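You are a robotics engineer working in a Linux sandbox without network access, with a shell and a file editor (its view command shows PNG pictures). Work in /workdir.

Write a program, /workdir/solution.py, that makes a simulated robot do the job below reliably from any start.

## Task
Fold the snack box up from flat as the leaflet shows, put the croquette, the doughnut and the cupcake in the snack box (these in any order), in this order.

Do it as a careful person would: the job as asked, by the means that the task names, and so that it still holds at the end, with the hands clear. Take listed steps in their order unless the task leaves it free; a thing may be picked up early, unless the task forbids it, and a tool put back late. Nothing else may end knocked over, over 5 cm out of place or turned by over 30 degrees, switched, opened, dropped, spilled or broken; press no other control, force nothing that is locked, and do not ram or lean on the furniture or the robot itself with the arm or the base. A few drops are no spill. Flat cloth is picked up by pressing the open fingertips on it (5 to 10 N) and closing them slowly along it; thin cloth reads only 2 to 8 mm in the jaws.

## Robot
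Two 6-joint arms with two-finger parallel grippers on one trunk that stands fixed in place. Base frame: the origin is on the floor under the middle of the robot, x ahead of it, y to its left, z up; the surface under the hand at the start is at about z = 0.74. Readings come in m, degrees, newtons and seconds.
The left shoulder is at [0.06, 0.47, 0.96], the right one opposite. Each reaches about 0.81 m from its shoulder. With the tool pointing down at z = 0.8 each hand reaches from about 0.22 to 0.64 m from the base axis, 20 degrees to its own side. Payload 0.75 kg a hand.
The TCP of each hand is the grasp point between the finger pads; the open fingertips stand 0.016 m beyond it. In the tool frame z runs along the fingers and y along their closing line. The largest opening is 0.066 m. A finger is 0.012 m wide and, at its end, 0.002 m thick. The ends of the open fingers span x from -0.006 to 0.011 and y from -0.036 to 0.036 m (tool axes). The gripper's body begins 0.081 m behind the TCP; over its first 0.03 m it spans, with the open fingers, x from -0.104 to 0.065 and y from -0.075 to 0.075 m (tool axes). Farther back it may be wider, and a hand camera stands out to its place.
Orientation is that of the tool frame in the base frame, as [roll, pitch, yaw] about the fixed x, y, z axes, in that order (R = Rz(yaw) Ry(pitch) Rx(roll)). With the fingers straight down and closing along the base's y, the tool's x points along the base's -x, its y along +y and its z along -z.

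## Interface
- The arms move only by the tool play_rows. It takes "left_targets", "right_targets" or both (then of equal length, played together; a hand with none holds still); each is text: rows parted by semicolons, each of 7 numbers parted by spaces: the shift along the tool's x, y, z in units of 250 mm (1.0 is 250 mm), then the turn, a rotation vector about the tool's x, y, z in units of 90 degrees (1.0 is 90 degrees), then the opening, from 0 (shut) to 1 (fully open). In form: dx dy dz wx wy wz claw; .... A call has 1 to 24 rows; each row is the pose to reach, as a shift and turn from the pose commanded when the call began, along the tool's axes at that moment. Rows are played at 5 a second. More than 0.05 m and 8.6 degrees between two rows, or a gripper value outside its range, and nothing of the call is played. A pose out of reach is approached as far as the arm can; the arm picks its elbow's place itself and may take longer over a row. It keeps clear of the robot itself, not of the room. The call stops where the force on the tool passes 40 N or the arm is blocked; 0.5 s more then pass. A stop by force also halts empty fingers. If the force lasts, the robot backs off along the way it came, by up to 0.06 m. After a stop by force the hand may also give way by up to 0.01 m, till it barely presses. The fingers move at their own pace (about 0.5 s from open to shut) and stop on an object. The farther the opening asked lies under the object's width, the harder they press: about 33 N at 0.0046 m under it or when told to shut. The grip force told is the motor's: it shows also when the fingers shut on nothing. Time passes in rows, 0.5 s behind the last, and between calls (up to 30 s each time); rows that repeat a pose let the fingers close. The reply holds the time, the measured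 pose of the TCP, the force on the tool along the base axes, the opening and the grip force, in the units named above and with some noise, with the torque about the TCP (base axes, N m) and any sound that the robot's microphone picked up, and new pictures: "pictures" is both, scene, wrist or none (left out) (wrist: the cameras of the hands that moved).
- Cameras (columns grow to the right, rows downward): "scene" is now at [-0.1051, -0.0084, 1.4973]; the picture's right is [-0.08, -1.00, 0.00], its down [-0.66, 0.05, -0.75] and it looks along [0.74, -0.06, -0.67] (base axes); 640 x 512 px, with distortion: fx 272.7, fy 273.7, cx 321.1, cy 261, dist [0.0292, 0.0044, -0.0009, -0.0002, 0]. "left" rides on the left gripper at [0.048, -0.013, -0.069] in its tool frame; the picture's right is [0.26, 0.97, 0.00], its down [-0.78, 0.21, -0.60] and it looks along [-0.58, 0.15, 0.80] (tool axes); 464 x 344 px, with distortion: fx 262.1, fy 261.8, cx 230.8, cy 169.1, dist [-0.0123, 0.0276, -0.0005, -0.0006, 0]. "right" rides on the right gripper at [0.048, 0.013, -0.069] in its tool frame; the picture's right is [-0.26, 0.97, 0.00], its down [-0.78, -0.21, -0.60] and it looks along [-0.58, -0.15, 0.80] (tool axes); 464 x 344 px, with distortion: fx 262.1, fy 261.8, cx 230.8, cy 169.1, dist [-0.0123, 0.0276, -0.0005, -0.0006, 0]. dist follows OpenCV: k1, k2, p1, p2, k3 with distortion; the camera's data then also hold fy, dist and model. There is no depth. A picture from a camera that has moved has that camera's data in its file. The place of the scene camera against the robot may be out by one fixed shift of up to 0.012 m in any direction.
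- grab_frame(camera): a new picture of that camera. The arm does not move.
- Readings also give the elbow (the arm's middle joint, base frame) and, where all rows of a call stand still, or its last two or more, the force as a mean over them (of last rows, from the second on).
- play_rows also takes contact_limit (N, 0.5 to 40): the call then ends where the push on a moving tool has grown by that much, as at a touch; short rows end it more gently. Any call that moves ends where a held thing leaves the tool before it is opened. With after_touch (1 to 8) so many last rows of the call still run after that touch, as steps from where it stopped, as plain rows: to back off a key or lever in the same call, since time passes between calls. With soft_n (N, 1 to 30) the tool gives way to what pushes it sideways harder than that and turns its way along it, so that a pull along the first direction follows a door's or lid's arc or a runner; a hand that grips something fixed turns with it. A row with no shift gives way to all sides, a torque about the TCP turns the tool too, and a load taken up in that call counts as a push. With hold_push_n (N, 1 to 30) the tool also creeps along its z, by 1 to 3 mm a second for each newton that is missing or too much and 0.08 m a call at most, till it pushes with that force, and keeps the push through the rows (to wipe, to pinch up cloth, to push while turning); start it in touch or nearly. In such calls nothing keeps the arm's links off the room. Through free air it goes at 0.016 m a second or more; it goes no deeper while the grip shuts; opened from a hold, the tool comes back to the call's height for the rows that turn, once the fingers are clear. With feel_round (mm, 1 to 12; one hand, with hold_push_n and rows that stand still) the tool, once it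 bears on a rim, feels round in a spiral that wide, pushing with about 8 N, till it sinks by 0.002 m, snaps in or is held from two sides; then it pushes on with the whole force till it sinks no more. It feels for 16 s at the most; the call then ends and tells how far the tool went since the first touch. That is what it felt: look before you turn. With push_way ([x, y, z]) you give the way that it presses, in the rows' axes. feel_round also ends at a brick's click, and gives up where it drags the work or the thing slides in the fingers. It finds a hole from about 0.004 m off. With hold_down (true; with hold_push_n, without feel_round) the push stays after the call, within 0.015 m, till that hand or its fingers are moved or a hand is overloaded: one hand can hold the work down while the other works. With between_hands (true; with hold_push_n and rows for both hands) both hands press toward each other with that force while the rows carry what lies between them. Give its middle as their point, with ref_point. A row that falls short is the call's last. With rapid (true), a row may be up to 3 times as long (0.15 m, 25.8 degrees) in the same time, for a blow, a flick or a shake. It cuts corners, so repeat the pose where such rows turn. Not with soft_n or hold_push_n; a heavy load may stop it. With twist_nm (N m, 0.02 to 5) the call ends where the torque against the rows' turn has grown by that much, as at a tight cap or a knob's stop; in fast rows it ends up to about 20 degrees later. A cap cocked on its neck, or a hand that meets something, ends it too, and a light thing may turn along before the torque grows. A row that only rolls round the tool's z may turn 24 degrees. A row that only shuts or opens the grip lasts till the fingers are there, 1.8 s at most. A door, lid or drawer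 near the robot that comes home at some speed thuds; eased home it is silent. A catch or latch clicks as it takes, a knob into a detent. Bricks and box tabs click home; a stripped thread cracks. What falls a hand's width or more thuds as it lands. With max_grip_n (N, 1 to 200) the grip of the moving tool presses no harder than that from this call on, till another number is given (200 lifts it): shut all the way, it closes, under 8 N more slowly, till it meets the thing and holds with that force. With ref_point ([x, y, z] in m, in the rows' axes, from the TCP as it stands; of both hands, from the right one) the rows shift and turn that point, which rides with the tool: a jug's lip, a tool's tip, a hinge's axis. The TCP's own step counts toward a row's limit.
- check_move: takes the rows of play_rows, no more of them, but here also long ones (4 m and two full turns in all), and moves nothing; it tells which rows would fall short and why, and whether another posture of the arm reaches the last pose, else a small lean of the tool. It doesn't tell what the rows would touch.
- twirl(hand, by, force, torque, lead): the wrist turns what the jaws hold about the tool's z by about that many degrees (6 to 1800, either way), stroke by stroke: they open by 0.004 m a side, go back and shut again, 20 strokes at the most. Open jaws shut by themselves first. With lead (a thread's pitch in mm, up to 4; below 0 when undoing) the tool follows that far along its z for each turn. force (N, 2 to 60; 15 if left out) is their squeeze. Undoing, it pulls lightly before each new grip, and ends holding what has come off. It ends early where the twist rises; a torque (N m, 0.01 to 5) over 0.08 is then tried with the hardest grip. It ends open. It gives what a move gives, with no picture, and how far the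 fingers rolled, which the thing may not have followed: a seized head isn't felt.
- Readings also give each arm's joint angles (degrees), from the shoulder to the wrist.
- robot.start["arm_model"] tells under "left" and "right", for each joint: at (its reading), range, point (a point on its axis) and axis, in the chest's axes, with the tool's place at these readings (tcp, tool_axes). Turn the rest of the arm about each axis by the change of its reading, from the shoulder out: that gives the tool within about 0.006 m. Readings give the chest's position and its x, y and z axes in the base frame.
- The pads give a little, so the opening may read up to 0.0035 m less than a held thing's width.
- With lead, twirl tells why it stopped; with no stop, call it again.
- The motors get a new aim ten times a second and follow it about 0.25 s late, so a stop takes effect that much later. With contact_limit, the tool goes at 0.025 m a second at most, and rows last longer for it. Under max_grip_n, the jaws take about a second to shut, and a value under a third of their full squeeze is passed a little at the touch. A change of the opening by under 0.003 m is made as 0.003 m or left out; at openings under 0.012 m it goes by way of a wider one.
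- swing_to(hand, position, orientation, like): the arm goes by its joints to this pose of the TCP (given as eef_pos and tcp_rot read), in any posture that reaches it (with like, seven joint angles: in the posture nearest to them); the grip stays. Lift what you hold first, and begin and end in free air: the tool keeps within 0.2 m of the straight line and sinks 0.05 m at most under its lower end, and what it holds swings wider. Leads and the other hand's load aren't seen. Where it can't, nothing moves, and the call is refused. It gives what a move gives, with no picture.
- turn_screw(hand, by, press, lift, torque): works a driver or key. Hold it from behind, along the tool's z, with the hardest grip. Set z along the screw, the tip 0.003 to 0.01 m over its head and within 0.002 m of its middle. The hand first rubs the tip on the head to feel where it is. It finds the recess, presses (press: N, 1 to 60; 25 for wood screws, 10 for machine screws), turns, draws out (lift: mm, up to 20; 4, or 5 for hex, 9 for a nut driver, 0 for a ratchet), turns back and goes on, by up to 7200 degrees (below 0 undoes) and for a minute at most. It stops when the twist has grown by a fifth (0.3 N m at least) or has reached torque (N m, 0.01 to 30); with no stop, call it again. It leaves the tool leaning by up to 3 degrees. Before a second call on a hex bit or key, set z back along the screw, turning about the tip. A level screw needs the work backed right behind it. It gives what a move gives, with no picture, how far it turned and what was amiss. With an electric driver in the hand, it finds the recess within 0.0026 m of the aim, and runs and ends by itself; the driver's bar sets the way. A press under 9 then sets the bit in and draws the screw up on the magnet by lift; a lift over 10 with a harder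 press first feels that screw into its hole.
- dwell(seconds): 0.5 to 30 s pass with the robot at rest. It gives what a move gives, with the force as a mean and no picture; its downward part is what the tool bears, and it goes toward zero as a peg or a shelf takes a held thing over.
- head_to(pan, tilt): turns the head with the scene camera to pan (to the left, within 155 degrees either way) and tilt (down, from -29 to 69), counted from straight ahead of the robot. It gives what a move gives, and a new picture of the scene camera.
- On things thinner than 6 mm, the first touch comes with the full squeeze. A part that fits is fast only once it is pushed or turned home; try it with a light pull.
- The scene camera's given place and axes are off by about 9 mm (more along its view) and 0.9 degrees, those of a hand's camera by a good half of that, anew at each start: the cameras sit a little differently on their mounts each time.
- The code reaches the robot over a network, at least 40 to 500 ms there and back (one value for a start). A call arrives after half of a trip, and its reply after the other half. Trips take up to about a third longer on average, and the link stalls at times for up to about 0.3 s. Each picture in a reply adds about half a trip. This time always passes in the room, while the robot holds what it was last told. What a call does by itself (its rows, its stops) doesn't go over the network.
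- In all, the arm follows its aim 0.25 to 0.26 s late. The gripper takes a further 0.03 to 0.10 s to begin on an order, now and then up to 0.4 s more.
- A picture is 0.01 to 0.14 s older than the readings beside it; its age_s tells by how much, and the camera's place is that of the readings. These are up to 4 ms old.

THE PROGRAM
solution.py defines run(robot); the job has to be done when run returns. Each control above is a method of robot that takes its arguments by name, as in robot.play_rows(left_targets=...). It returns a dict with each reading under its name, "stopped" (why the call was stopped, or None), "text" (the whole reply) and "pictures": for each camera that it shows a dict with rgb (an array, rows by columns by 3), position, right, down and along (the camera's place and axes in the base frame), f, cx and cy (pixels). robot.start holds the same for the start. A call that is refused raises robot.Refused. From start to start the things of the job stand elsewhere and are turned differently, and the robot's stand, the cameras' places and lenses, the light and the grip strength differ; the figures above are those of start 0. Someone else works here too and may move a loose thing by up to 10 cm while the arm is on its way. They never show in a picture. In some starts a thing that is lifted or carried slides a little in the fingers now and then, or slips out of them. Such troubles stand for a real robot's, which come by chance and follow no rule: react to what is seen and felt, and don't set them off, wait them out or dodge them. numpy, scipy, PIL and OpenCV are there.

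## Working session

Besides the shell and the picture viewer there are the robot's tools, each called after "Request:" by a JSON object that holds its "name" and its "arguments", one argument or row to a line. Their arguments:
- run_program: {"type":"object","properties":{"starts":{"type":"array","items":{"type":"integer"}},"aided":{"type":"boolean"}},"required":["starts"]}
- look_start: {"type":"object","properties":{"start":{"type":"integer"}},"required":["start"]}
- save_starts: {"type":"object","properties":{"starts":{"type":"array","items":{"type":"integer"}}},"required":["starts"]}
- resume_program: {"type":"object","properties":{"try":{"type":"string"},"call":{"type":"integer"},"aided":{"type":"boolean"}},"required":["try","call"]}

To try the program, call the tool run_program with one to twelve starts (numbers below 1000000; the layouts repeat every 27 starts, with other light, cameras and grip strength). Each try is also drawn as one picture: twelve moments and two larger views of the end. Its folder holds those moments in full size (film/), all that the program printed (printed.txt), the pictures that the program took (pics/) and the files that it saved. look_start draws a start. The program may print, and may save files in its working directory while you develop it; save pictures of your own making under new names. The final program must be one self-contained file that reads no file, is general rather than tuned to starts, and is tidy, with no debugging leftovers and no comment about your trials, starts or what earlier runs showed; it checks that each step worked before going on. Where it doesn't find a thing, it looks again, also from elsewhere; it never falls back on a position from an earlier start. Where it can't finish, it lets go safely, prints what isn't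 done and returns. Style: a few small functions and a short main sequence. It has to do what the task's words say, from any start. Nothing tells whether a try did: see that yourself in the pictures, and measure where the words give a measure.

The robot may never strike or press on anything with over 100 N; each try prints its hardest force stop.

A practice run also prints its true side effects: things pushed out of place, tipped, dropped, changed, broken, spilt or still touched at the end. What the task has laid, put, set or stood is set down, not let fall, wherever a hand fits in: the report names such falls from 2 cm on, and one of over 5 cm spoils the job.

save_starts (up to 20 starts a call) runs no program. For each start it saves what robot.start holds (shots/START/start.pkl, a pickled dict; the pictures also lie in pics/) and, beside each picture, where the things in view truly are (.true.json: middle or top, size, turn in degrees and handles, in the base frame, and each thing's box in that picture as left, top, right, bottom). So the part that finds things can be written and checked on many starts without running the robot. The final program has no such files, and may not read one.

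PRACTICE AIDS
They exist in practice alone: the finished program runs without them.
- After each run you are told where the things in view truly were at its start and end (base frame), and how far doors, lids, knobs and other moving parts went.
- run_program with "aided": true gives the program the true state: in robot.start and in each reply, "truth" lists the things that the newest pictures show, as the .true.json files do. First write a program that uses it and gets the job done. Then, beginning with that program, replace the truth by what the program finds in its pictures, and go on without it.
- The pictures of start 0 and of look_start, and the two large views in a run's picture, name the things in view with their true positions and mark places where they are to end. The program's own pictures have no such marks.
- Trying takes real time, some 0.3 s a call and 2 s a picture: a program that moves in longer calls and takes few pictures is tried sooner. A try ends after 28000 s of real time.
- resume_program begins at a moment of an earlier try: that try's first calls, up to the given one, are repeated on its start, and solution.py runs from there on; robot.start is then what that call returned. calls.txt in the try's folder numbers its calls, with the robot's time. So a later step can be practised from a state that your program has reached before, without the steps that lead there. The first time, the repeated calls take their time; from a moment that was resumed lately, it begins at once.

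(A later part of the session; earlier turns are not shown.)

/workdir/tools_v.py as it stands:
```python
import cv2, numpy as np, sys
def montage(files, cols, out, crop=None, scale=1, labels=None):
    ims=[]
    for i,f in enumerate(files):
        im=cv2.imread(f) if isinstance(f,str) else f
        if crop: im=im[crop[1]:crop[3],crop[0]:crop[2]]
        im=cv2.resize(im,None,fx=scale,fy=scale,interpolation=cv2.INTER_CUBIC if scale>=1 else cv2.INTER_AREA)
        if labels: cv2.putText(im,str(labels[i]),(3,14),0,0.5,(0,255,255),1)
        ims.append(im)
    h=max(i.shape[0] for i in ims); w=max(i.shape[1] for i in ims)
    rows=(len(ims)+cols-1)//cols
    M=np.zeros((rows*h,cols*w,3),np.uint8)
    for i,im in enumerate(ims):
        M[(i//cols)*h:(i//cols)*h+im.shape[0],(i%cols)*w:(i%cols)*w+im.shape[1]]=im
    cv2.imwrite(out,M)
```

View /workdir/v/a.png

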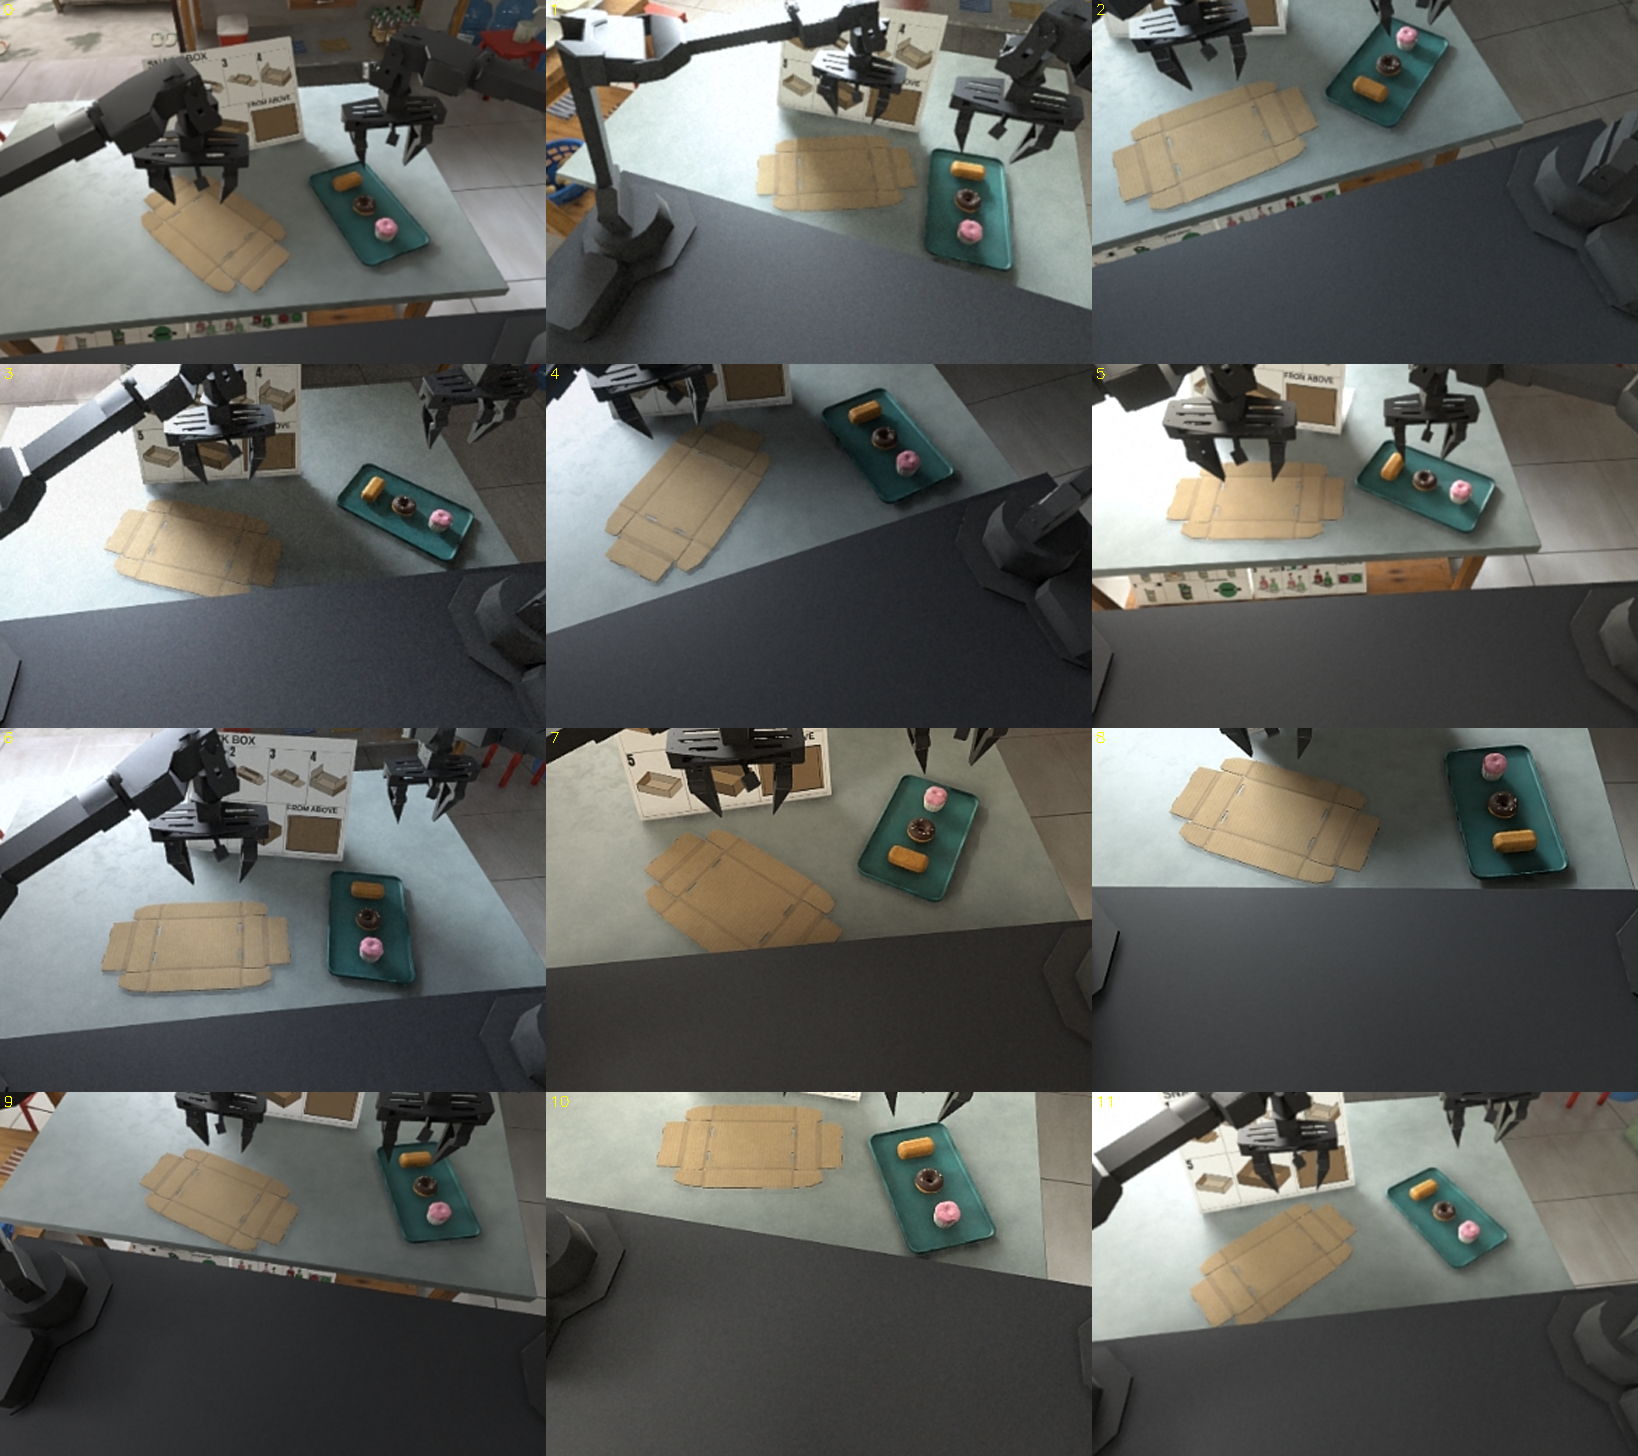

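View /workdir/v/b.png

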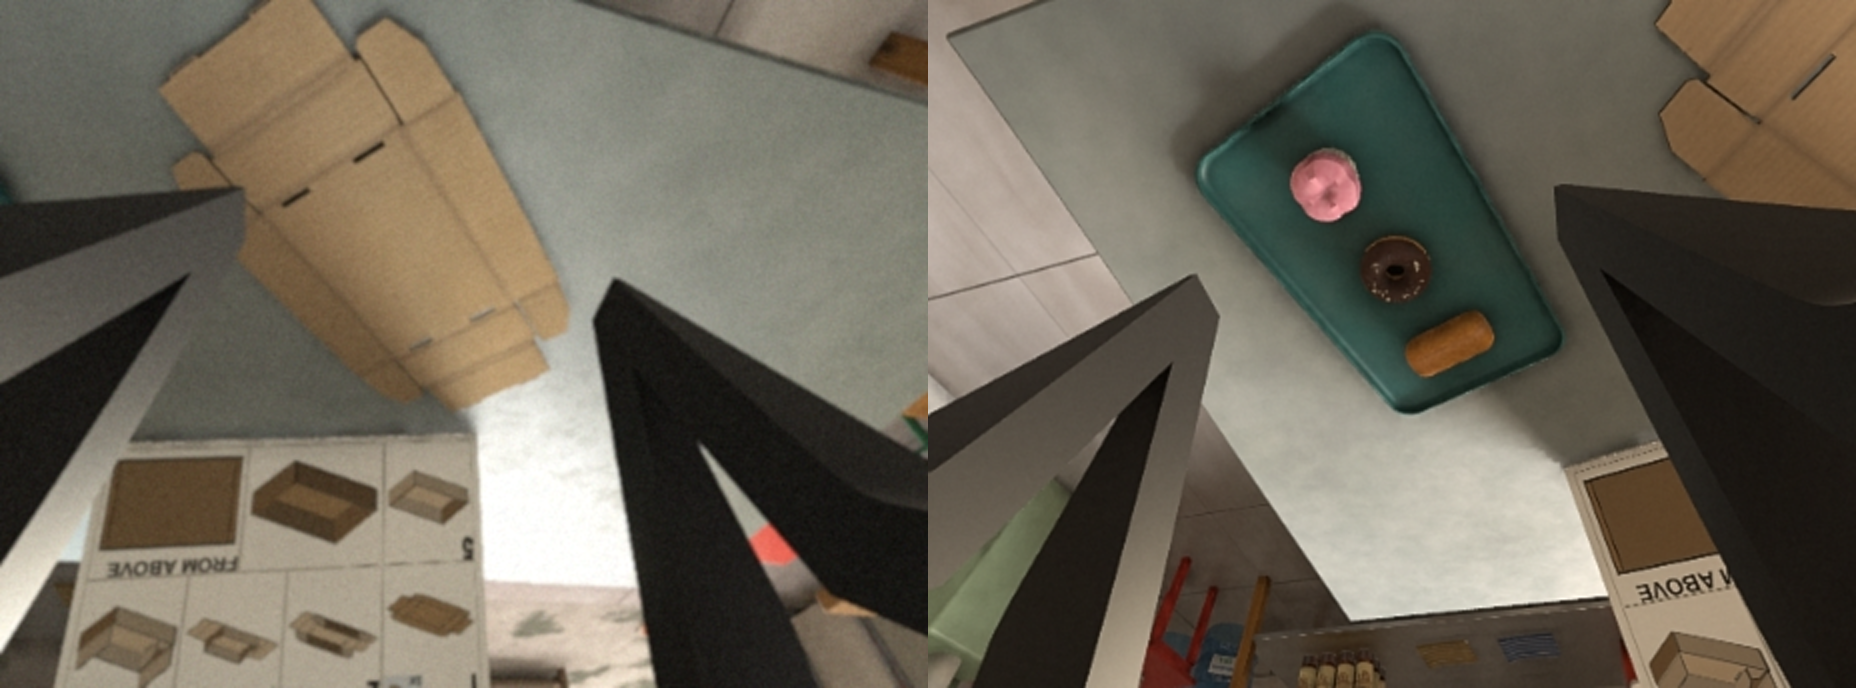

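```bash
cd /workdir; python3 - <<'E'
import json,pickle,numpy as np
from collections import defaultdict
A=defaultdict(list)
names=set()
for i in range(27):
    T={}
    for c in ['scene','left','right']:
        for t in json.load(open(f'/workdir/shots/{i}/pics/000_{c}.true.json'))['things']: T[t['name']]=t
    names|=set(T)
    b=T['snack box']; c=np.array(b['centre']); y=np.radians(b['yaw'])
    R=np.array([[np.cos(y),-np.sin(y),0],[np.sin(y),np.cos(y),0],[0,0,1]])
    for n,t in T.items():
        if not n.startswith('snack box '): continue
        for k in ['centre','pivot','top']:
            if k in t: A[n,k].append(R.T@(np.array(t[k])-c)*1000)
        if 'axis' in t: A[n,'axis'].append(R.T@np.array(t['axis']))
        if 'handles' in t: A[n,'h'].append(R.T@(np.array(t['handles'][0])-c)*1000)
for k in sorted(A): print(k,np.round(np.mean(A[k],0),1),np.round(np.std(A[k],0),1),len(A[k]))
print(names)
E
python3 -c "
from tools_v import *
montage([cv2.imread(f'shots/{i}/pics/000_left.png')[::-1,::-1] for i in range(12)],4,'v/b.png',scale=1,labels=range(12))
"
```

```text
('snack box back wall', 'axis') [ 1. -0.  0.] [0. 0. 0.] 26
('snack box back wall', 'centre') [ 0.3 90.6  0. ] [0.6 0.4 0. ] 26
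('snack box back wall', 'pivot') [ 0.  66.4  0. ] [0.5 0.4 0. ] 26
('snack box front wall', 'axis') [-1.  0.  0.] [0. 0. 0.] 27
('snack box front wall', 'centre') [ -0.1 -90.6   0. ] [0.7 0.4 0. ] 27
('snack box front wall', 'pivot') [ -0.1 -66.4   0. ] [0.6 0.5 0. ] 27
('snack box inside', 'top') [-0.1  4.1  2. ] [0.3 0.3 0. ] 27
('snack box left back ear', 'axis') [0. 1. 0.] [0. 0. 0.] 15
('snack box left back ear', 'centre') [-124.3   89.5    0. ] [0.7 0.9 0. ] 15
('snack box left back ear', 'h') [-149.3   85.3    0. ] [0.8 1.  0. ] 15
('snack box left back ear', 'pivot') [-94.8  91.3   0. ] [0.6 0.8 0. ] 15
('snack box left front ear', 'axis') [0. 1. 0.] [0. 0. 0.] 25
('snack box left front ear', 'centre') [-124.3  -89.1    0. ] [0.5 0.9 0. ] 25
('snack box left front ear', 'h') [-149.5  -84.9    0. ] [0.6 0.8 0. ] 25
('snack box left front ear', 'pivot') [-95.1 -91.2   0. ] [0.6 0.7 0. ] 25
('snack box left inner wall', 'axis') [0. 1. 0.] [0. 0. 0.] 13
('snack box left inner wall', 'centre') [-176.8   -0.     0. ] [0.3 1.1 0. ] 13
('snack box left inner wall', 'h') [-192.4    0.2    0. ] [0.3 1.1 0. ] 13
('snack box left inner wall', 'pivot') [-1.532e+02  1.000e-01  0.000e+00] [0.3 0.9 0. ] 13
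('snack box left outer wall', 'axis') [0. 1. 0.] [0. 0. 0.] 27
('snack box left outer wall', 'centre') [-122.4    0.2    0. ] [0.4 0.9 0. ] 27
('snack box left outer wall', 'pivot') [-98.2   0.2   0. ] [0.4 0.7 0. ] 27
('snack box left wall top', 'axis') [0. 1. 0.] [0. 0. 0.] 25
('snack box left wall top', 'centre') [-149.9    0.4    0. ] [0.4 1.  0. ] 25
('snack box left wall top', 'pivot') [-146.2    0.4    0. ] [0.5 0.9 0. ] 25
('snack box right back ear', 'axis') [-0. -1.  0.] [0. 0. 0.] 23
('snack box right back ear', 'centre') [124.5  89.1   0. ] [0.6 0.7 0. ] 23
('snack box right back ear', 'h') [149.6  85.1   0. ] [0.6 0.8 0. ] 23
('snack box right back ear', 'pivot') [95.1 91.3  0. ] [0.6 0.6 0. ] 23
('snack box right front ear', 'axis') [-0. -1.  0.] [0. 0. 0.] 19
('snack box right front ear', 'centre') [124.2 -89.6   0. ] [0.6 0.6 0. ] 19
('snack box right front ear', 'h') [149.3 -85.4   0. ] [0.5 0.7 0. ] 19
('snack box right front ear', 'pivot') [ 94.6 -91.4   0. ] [0.6 0.6 0. ] 19
('snack box right inner wall', 'axis') [-0. -1.  0.] [0. 0. 0.] 18
('snack box right inner wall', 'centre') [176.9  -0.3   0. ] [0.3 0.9 0. ] 18
('snack box right inner wall', 'h') [192.5  -0.4   0. ] [0.4 1.  0. ] 18
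('snack box right inner wall', 'pivot') [153.1  -0.3   0. ] [0.4 0.7 0. ] 18
('snack box right outer wall', 'axis') [-0. -1.  0.] [0. 0. 0.] 27
('snack box right outer wall', 'centre') [122.4  -0.2   0. ] [0.3 0.8 0. ] 27
('snack box right outer wall', 'pivot') [98.3 -0.2  0. ] [0.4 0.6 0. ] 27
('snack box right wall top', 'axis') [-0. -1.  0.] [0. 0. 0.] 27
('snack box right wall top', 'centre') [150.   -0.2   0. ] [0.4 0.7 0. ] 27
('snack box right wall top', 'pivot') [146.3  -0.2   0. ] [0.4 0.7 0. ] 27
{'snack box left front ear', 'doughnut', 'cupcake', 'cake tray', 'snack box left back ear', 'snack box right front ear', 'snack box back wall', 'snack box', 'snack box right inner wall', 'snack box right wall top', 'snack box left outer wall', 'snack box left wall top', 'snack box right back ear', 'snack box right outer wall', 'snack box inside', 'croquette', 'snack box left inner wall', 'snack box front wall'}
```

View /workdir/v/b.png

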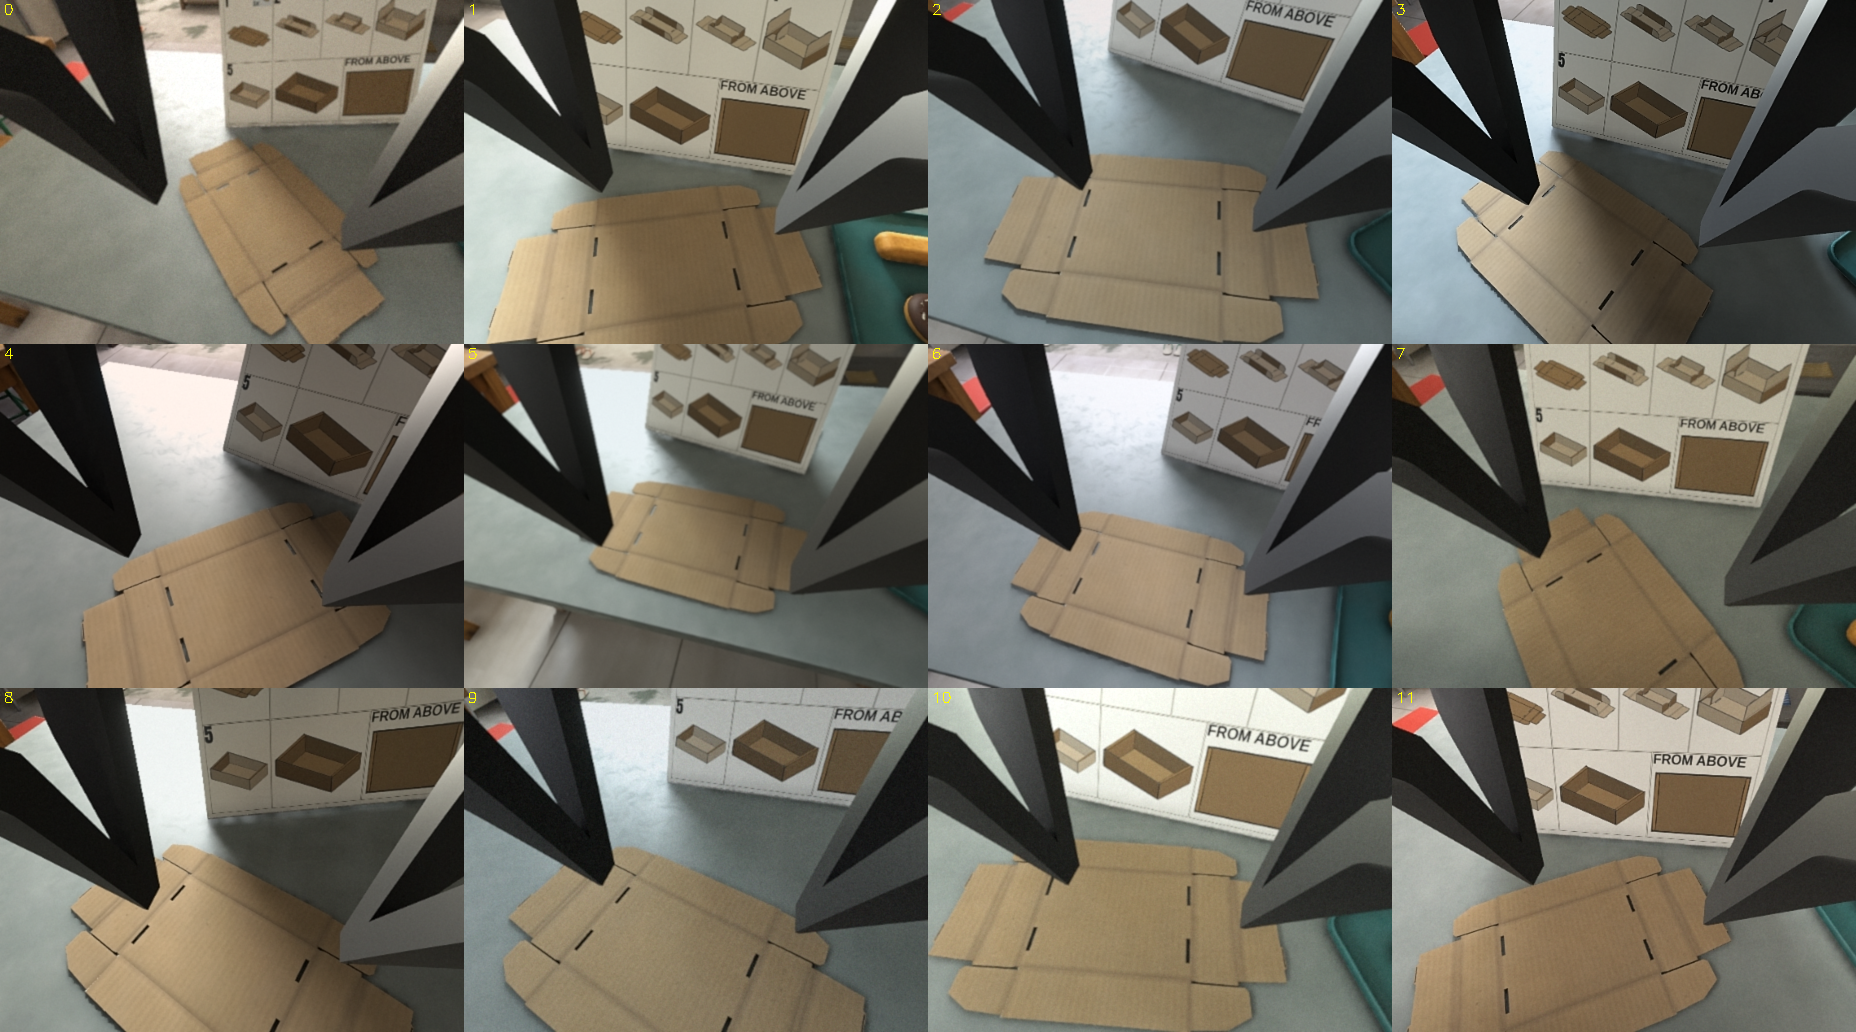

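```bash
cd /workdir; cat > solution.py <<'E'
import numpy as np, os, sys
from scipy.spatial.transform import Rotation as Rot
def pose(r,h):
    return np.array(r[h+'_eef_pos']), Rot.from_euler('xyz',r[h+'_tcp_rot'],degrees=True).as_matrix()
class A:
    def __init__(s,robot):
        s.r=robot; s.last=robot.start
        s.cmd={h:pose(robot.start,h) for h in('left','right')}; s.g={'left':1,'right':1}
    def go(s,h,p,R,g=None,**k):
        p=np.array(p,float)
        if g is not None: s.g[h]=g
        while True:
            p0,R0=s.cmd[h]
            d=R0.T@(p-p0); w=Rot.from_matrix(R0.T@R).as_rotvec()
            n=int(max(np.linalg.norm(d)/0.03,np.degrees(np.linalg.norm(w))/8))+1
            m=min(n,24)
            rows=';'.join(' '.join('%.5f'%v for v in [*(d*i/n/0.25),*(w*i/n/(np.pi/2)),s.g[h]]) for i in range(1,m+1))
            s.last=s.r.play_rows(**{h+'_targets':rows},**k)
            s.cmd[h]=(p0+R0@d*m/n,R0@Rot.from_rotvec(w*m/n).as_matrix())
            print('cmd',h,s.cmd[h][0].round(4),Rot.from_matrix(s.cmd[h][1]).as_euler('xyz',degrees=True).round(1),'->',s.last[h+'_eef_pos'],s.last[h+'_tcp_rot'],s.last[h+'_force'],s.last['stopped'])
            if m==n: return s.last
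def E(*a): return Rot.from_euler('xyz',a,degrees=True).as_matrix()
D=E(180,0,180)
def run(robot):
    print(os.getcwd(), os.listdir('.'), os.path.exists('/workdir/tools_v.py'))
    print([m for m in dir(robot) if not m.startswith('_')])
    a=A(robot)
    r=a.go('left',[0.5,0.13,0.93],E(0,-35,0)@D,pictures='both')
    print(r['text']); print(r.keys())
    r=a.go('left',[0.56,0.13,0.88],E(0,-35,0)@D,pictures='wrist')
    r=a.go('left',[0.42,0.1,0.90],E(0,25,0)@D,pictures='wrist')
    r=a.go('left',[0.38,0.04,0.78],E(0,0,0)@D,pictures='wrist')
    r=a.go('left',[0.38,0.04,0.78],E(0,0,0)@D,g=0,pictures='both')
    r=a.go('left',[0.38,0.2,0.9],E(0,0,0)@D,g=0)
    r=robot.head_to(pan=10,tilt=45)
    print(r['text'])
    r=robot.check_move(right_targets='0 2 0.5 0 0 0 1')
    print(r)
E
```

```text
(no output)
```

Request:
{"name": "run_program", "arguments": {
  "starts": [0],
  "aided": true
}}

```text
start 0: the program ran to its end; ended at 17 s after 8 calls; force stops 0; side effects: none; picture: runs/003_start0/film.png
truly, at the start (base frame, m): snack box middle [0.482, 0.097, 0.741], turned -136.0 degrees; croquette middle [0.579, -0.261, 0.759], turned -73.0 degrees; snack box inside top [0.485, 0.094, 0.743], turned -136.0 degrees; doughnut middle [0.498, -0.286, 0.756], turned -73.0 degrees; cupcake middle [0.413, -0.312, 0.763], turned -73.0 degrees; snack box right front ear middle [0.33, 0.075, 0.741], turned to 0.0 degrees (shut 90.0, open 0.0); snack box right wall top middle [0.374, -0.007, 0.741], turned to 0.0 degrees (shut 90.0, open 0.0); snack box right inner wall middle [0.355, -0.026, 0.741], turned to 0.0 degrees (shut 90.0, open 0.0); cake tray middle [0.498, -0.286, 0.746], turned -73.0 degrees; snack box right outer wall middle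 [0.394, 0.012, 0.741], turned to 0.0 degrees (shut 90.0, open 0.0); snack box front wall middle [0.419, 0.162, 0.741], turned to 0.0 degrees (shut 90.0, open 0.0); snack box right back ear middle [0.455, -0.054, 0.741], turned to 0.0 degrees (shut 90.0, open 0.0); snack box back wall middle [0.545, 0.032, 0.741], turned to 0.0 degrees (shut 90.0, open 0.0); snack box left front ear middle [0.509, 0.248, 0.741], turned to 0.0 degrees (shut 90.0, open 0.0); snack box left outer wall middle [0.57, 0.182, 0.741], turned to 0.0 degrees (shut 90.0, open 0.0)
truly, at the end (base frame, m): snack box middle [0.482, 0.097, 0.741], turned -136.0 degrees; croquette middle [0.579, -0.261, 0.759], turned -73.0 degrees; snack box inside top [0.485, 0.094, 0.743], turned -136.0 degrees; doughnut middle [0.498, -0.286, 0.756], turned -73.0 degrees; cupcake middle [0.413, -0.312, 0.763], turned -73.0 degrees; snack box front wall middle [0.419, 0.162, 0.741], turned to 0.0 degrees (shut 90.0, open 0.0); snack box left front ear middle [0.509, 0.248, 0.741], turned to 0.0 degrees (shut 90.0, open 0.0); snack box right front ear middle [0.33, 0.075, 0.741], turned to 0.0 degrees (shut 90.0, open 0.0); snack box left outer wall middle [0.57, 0.182, 0.741], turned to 0.0 degrees (shut 90.0, open 0.0); snack box right outer wall middle [0.394, 0.012, 0.741], turned to 0.0 degrees (shut 90.0, open 0.0); snack box right wall top middle [0.374, -0.007, 0.741], turned to 0.0 degrees (shut 90.0, open 0.0); snack box left inner wall middle [0.609, 0.22, 0.741], turned to 0.0 degrees (shut 90.0, open 0.0); snack box right inner wall middle [0.355, -0.026, 0.741], turned to 0.0 degrees (shut 90.0, open 0.0); snack box back wall middle [0.545, 0.032, 0.741], turned to 0.0 degrees (shut 90.0, open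 0.0); snack box left back ear middle [0.633, 0.119, 0.741], turned to 0.0 degrees (shut 90.0, open 0.0); snack box right back ear middle [0.455, -0.054, 0.741], turned to 0.0 degrees (shut 90.0, open 0.0)
truly, parts that move: snack box right front ear turns from 90 (shut) to 0 (open) degrees: 0 at the start, 0 to 0 on the way, 0 at the end; snack box right wall top turns from 90 (shut) to 0 (open) degrees: 0 at the start, 0 to 0 on the way, 0 at the end; snack box right inner wall turns from 90 (shut) to 0 (open) degrees: 0 at the start, 0 to 0 on the way, 0 at the end; snack box right outer wall turns from 90 (shut) to 0 (open) degrees: 0 at the start, 0 to 0 on the way, 0 at the end; snack box front wall turns from 90 (shut) to 0 (open) degrees: 0 at the start, 0 to 0 on the way, 0 at the end; snack box right back ear turns from 90 (shut) to 0 (open) degrees: 0 at the start, 0 to 0 on the way, 0 at the end; snack box back wall turns from 90 (shut) to 0 (open) degrees: 0 at the start, 0 to 0 on the way, 0 at the end; snack box left front ear turns from 90 (shut) to 0 (open) degrees: 0 at the start, 0 to 0 on the way, 0 at the end
': [0.057, 0.054, 0.024], 'yaw': -73.0, 'tilt': 0, 'foot_top_z': [0.744, 0.768]}, {'name': 'cupcake', 'centre': [0.413, -0.312, 0.763], 'size': [0.048, 0.048, 0.039], 'yaw': -73.0, 'tilt': 0, 'foot_top_z': [0.744, 0.783]}, {'name': 'snack box front wall', 'centre': [0.419, 0.162, 0.741], 'moves': 'turns', 'axis': [0.72, 0.7, 0.0], 'pivot': [0.436, 0.145, 0.741], 'now': 0.0, 'shut_open': [90.0, 0.0]}, {'name': 'snack box left front ear', 'centre': [0.509, 0.248, 0.741], 'handles': [[0.53, 0.262, 0.741]], 'moves': 'turns', 'axis': [0.7, -0.72, 0.0], 'pivot': [0.487, 0.229, 0.741], 'now': 0.0, 'shut_open': [90.0, 0.0]}, {'name': 'snack box right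 front ear', 'centre': [0.33, 0.075, 0.741], 'handles': [[0.315, 0.054, 0.741]], 'moves': 'turns', 'axis': [-0.7, 0.72, 0.0], 'pivot': [0.35, 0.097, 0.741], 'now': 0.0, 'shut_open': [90.0, 0.0]}, {'name': 'snack box left outer wall', 'centre': [0.57, 0.182, 0.741], 'moves': 'turns', 'axis': [0.7, -0.72, 0.0], 'pivot': [0.552, 0.165, 0.741], 'now': 0.0, 'shut_open': [90.0, 0.0]}, {'name': 'snack box right outer wall', 'centre': [0.394, 0.012, 0.741], 'moves': 'turns', 'axis': [-0.7, 0.72, 0.0], 'pivot': [0.411, 0.029, 0.741], 'now': 0.0, 'shut_open': [90.0, 0.0]}, {'name': 'snack box right wall top', 'centre': [0.374, -0.007, 0.741], 'moves': 'turns', 'axis': [-0.7, 0.72, 0.0], 'pivot': [0.377, -0.005, 0.741], 'now': 0.0, 'shut_open': [90.0, 0.0]}, {'name': 'snack box left inner wall', 'centre': [0.609, 0.22, 0.741], 'handles': [[0.62, 0.231, 0.741]], 'moves': 'turns', 'axis': [0.7, -0.72, 0.0], 'pivot': [0.592, 0.204, 0.741], 'now': 0.0, 'shut_open': [90.0, 0.0]}, {'name': 'snack box right inner wall', 'centre': [0.355, -0.026, 0.741], 'handles': [[0.344, -0.037, 0.741]], 'moves': 'turns', 'axis': [-0.7, 0.72, 0.0], 'pivot': [0.372, -0.009, 0.741], 'now': 0.0, 'shut_open': [90.0, 0.0]}, {'name': 'snack box back wall', 'centre': [0.545, 0.032, 0.741], 'moves': 'turns', 'axis': [-0.72, -0.7, 0.0], 'pivot': [0.528, 0.049, 0.741], 'now': 0.0, 'shut_open': [90.0, 0.0]}, {'name': 'snack box left back ear', 'centre': [0.633, 0.119, 0.741], 'handles': [[0.648, 0.14, 0.741]], 'moves': 'turns', 'axis': [0.7, -0.72, 0.0], 'pivot': [0.614, 0.098, 0.741], 'now': 0.0, 'shut_open': [90.0, 0.0]}, {'name': 'snack box right back ear', 'centre': [0.455, -0.054, 0.741], 'handles': [[0.434, -0.068, 0.741]], 'moves': 'turns', 'axis': [-0.7, 0.72, 0.0], 'pivot': [0.477, -0.035, 0.741], 'now':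 0.0, 'shut_open': [90.0, 0.0]}], 'pictures': {}}
```

```bash
cd /workdir; ls -R runs/003_start0; cut -c1-900 runs/003_start0/printed.txt; cat runs/003_start0/calls.txt | cut -c1-200
```

```text
runs/003_start0:
calls.txt
film
film.png
pics
printed.txt
solution.py

runs/003_start0/film:
00_0s.png
01_0s.png
02_3s.png
03_3s.png
04_10s.png
05_10s.png
06_12s.png
07_12s.png
08_16s.png
09_16s.png
10_17s.png
11_17s.png

runs/003_start0/pics:
000_left.json
000_left.png
000_right.json
000_right.png
000_scene.json
000_scene.png
001_left.json
001_left.png
001_scene.json
001_scene.png
002_left.json
002_left.png
003_left.json
003_left.png
004_left.json
004_left.png
006_left.json
006_left.png
006_scene.json
006_scene.png
008_scene.json
008_scene.png
/workdir/runs/003_start0 ['.link', 'solution.py', 'printed.txt', 'pics'] True
['Refused', 'start']
cmd left [0.5  0.13 0.93] [180.  35. 180.] -> [0.499, 0.1271, 0.9372] [-179.2, 34.6, -179.6] [1.1, -1.2, 1.6] None
time: 2.6
left_eef_pos: [0.499, 0.1271, 0.9372]
left_tcp_rot: [-179.2, 34.6, -179.6]
left_force: [1.1, -1.2, 1.6]
left_wrist_torque: [0.0, 0.07, -0.02]
left_opening: 0.066
left_grip_force: 0.0
left_joint angles: [46.3, 26.8, 0.0, 82.6, -32.0, 49.5, 63.0]
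left_elbow: [0.1899, 0.334, 1.2007]
right_eef_pos: [0.3477, -0.2311, 1.0575]
right_tcp_rot: [-179.4, -0.8, -179.9]
right_force: [1.5, 1.3, 0.8]
right_wrist_torque: [-0.03, 0.01, 0.04]
right_opening: 0.066
right_grip_force: 0.1
right_joint angles: [39.6, 3.5, 0.0, 86.3, 0.1, 91.3, 39.5]
right_elbow: [0.1199, -0.4208, 1.2561]
left joints allow a turn about the tool's z of: [240.0, -110.0]
chest position: [-0.0002, 0.0, 0.96]
chest axes: [[1.0, 0.0, 0.0], [0.0, 1.0, 0.0], [0.0, 0.0, 1.0]]
head pan, tilt: [-4.7, 41.7]
dict_keys(['stopped', 'text', 'time', 'left_eef_pos', 'left_tcp_rot', 'left_force', 'left_wrist_torque', 'left_opening', 'left_grip_force', 'left_joint angles', 'left_elbow', 'right_eef_pos', 'right_tcp_rot', 'right_force', 'right_wrist_torque', 'right_opening', 'right_grip_force', 'right_joint angles', 'right_elbow', "left joints allow a turn about the tool's z of", 'chest position', 'chest axes', 'head pan, tilt', 'truth', 'pictures'])
cmd left [0.56 0.13 0.88] [180.  35. 180.] -> [0.5564, 0.1289, 0.8794] [-179.8, 34.2, -179.8] [-3.0, 2.7, 0.6] None
cmd left [0.42 0.1  0.9 ] [180. -25. 180.] -> [0.419, 0.0961, 0.8991] [-179.9, -25.1, 179.7] [-5.5, 4.6, -0.7] None
cmd left [0.38 0.04 0.78] [180.   0. 180.] -> [0.3767, 0.0418, 0.7748] [179.6, -0.7, 179.7] [2.8, -3.3, -1.8] None
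cmd left [0.38 0.04 0.78] [180.   0. 180.] -> [0.3766, 0.0424, 0.7734] [179.6, -0.6, -180.0] [3.6, -4.3, -2.0] None
cmd left [0.38 0.2  0.9 ] [180.   0. 180.] -> [0.3808, 0.1974, 0.8965] [-179.8, -0.4, -179.9] [3.2, -2.8, 0.1] None
time: 16.0
left_eef_pos: [0.3799, 0.1983, 0.8961]
left_tcp_rot: [-179.9, -0.5, 180.0]
left_force: [3.3, -3.1, -0.5]
left_wrist_torque: [0.06, 0.01, 0.03]
left_opening: 0.0
left_grip_force: 25.4
left_joint angles: [40.2, 18.3, 0.0, 97.4, 0.5, 64.6, 39.9]
left_elbow: [0.1751, 0.3729, 1.2261]
right_eef_pos: [0.3469, -0.2317, 1.0571]
right_tcp_rot: [-179.3, -0.9, -179.9]
right_force: [-0.8, -0.4, -0.5]
right_wrist_torque: [0.01, -0.06, -0.02]
right_opening: 0.066
right_grip_force: 0.0
right_joint angles: [39.6, 3.4, 0.0, 86.4, 0.1, 91.4, 39.5]
right_elbow: [0.1191, -0.4209, 1.2559]
chest position: [-0.0002, 0.0, 0.96]
chest axes: [[1.0, 0.0, 0.0], [0.0, 1.0, 0.0], [0.0, 0.0, 1.0]]
head pan, tilt: [9.9, 44.9]
{'stopped': None, 'text': 'right hand would fall short: row 1 (row 1: the arm is stretched; short by 0.275 m and 0.0 degrees; no clear posture reaches the last pose from here)', 'right hand would fall short': 'row 1 (row 1: the arm is stretched; short by 0.275 m and 0.0 degrees; no clear posture reaches the last pose from here)', 'truth': [{'name': 'snack box', 'centre': [0.482, 0.097, 0.741], 'size': [0.196, 0.133, 0.003], 'yaw': -136.0, 'tilt': 0, 'foot_top_z': [0.74, 0.743]}, {'name': 'croquette', 'centre': [0.579, -0.261, 0.759], 'size': [0.078, 0.036, 0.03], 'yaw': -73.0, 'tilt': 0, 'foot_top_z': [0.744, 0.774]}, {'name': 'snack box inside', 'top': [0.485, 0.094, 0.743], 'size': [0.152, 0.106], 'yaw': -136.0}, {'name': 'doughnut', 'centre': [0.498, -0.286, 0.756], 'size': [0.057, 0.054, 0.024], 'yaw': -73.0, 'tilt': 0, 'foot_top_z': [0.744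, 0.768]}, {'name': 'cupcake', 'centre': [0.
1 2.6 s play_rows
2 4.6 s play_rows
3 7.4 s play_rows
4 9.7 s play_rows
5 11.5 s play_rows
6 14.4 s play_rows
7 16.0 s head_to
8 16.8 s check_move
```

```bash
cd /workdir; python3 -c "
from tools_v import *
d='runs/003_start0/pics/'
montage([cv2.imread(d+f'{n}_left.png')[::-1,::-1] for n in ['001','002','003','006']],2,'v/b.png',scale=2)
"
```

```text
(no output)
```

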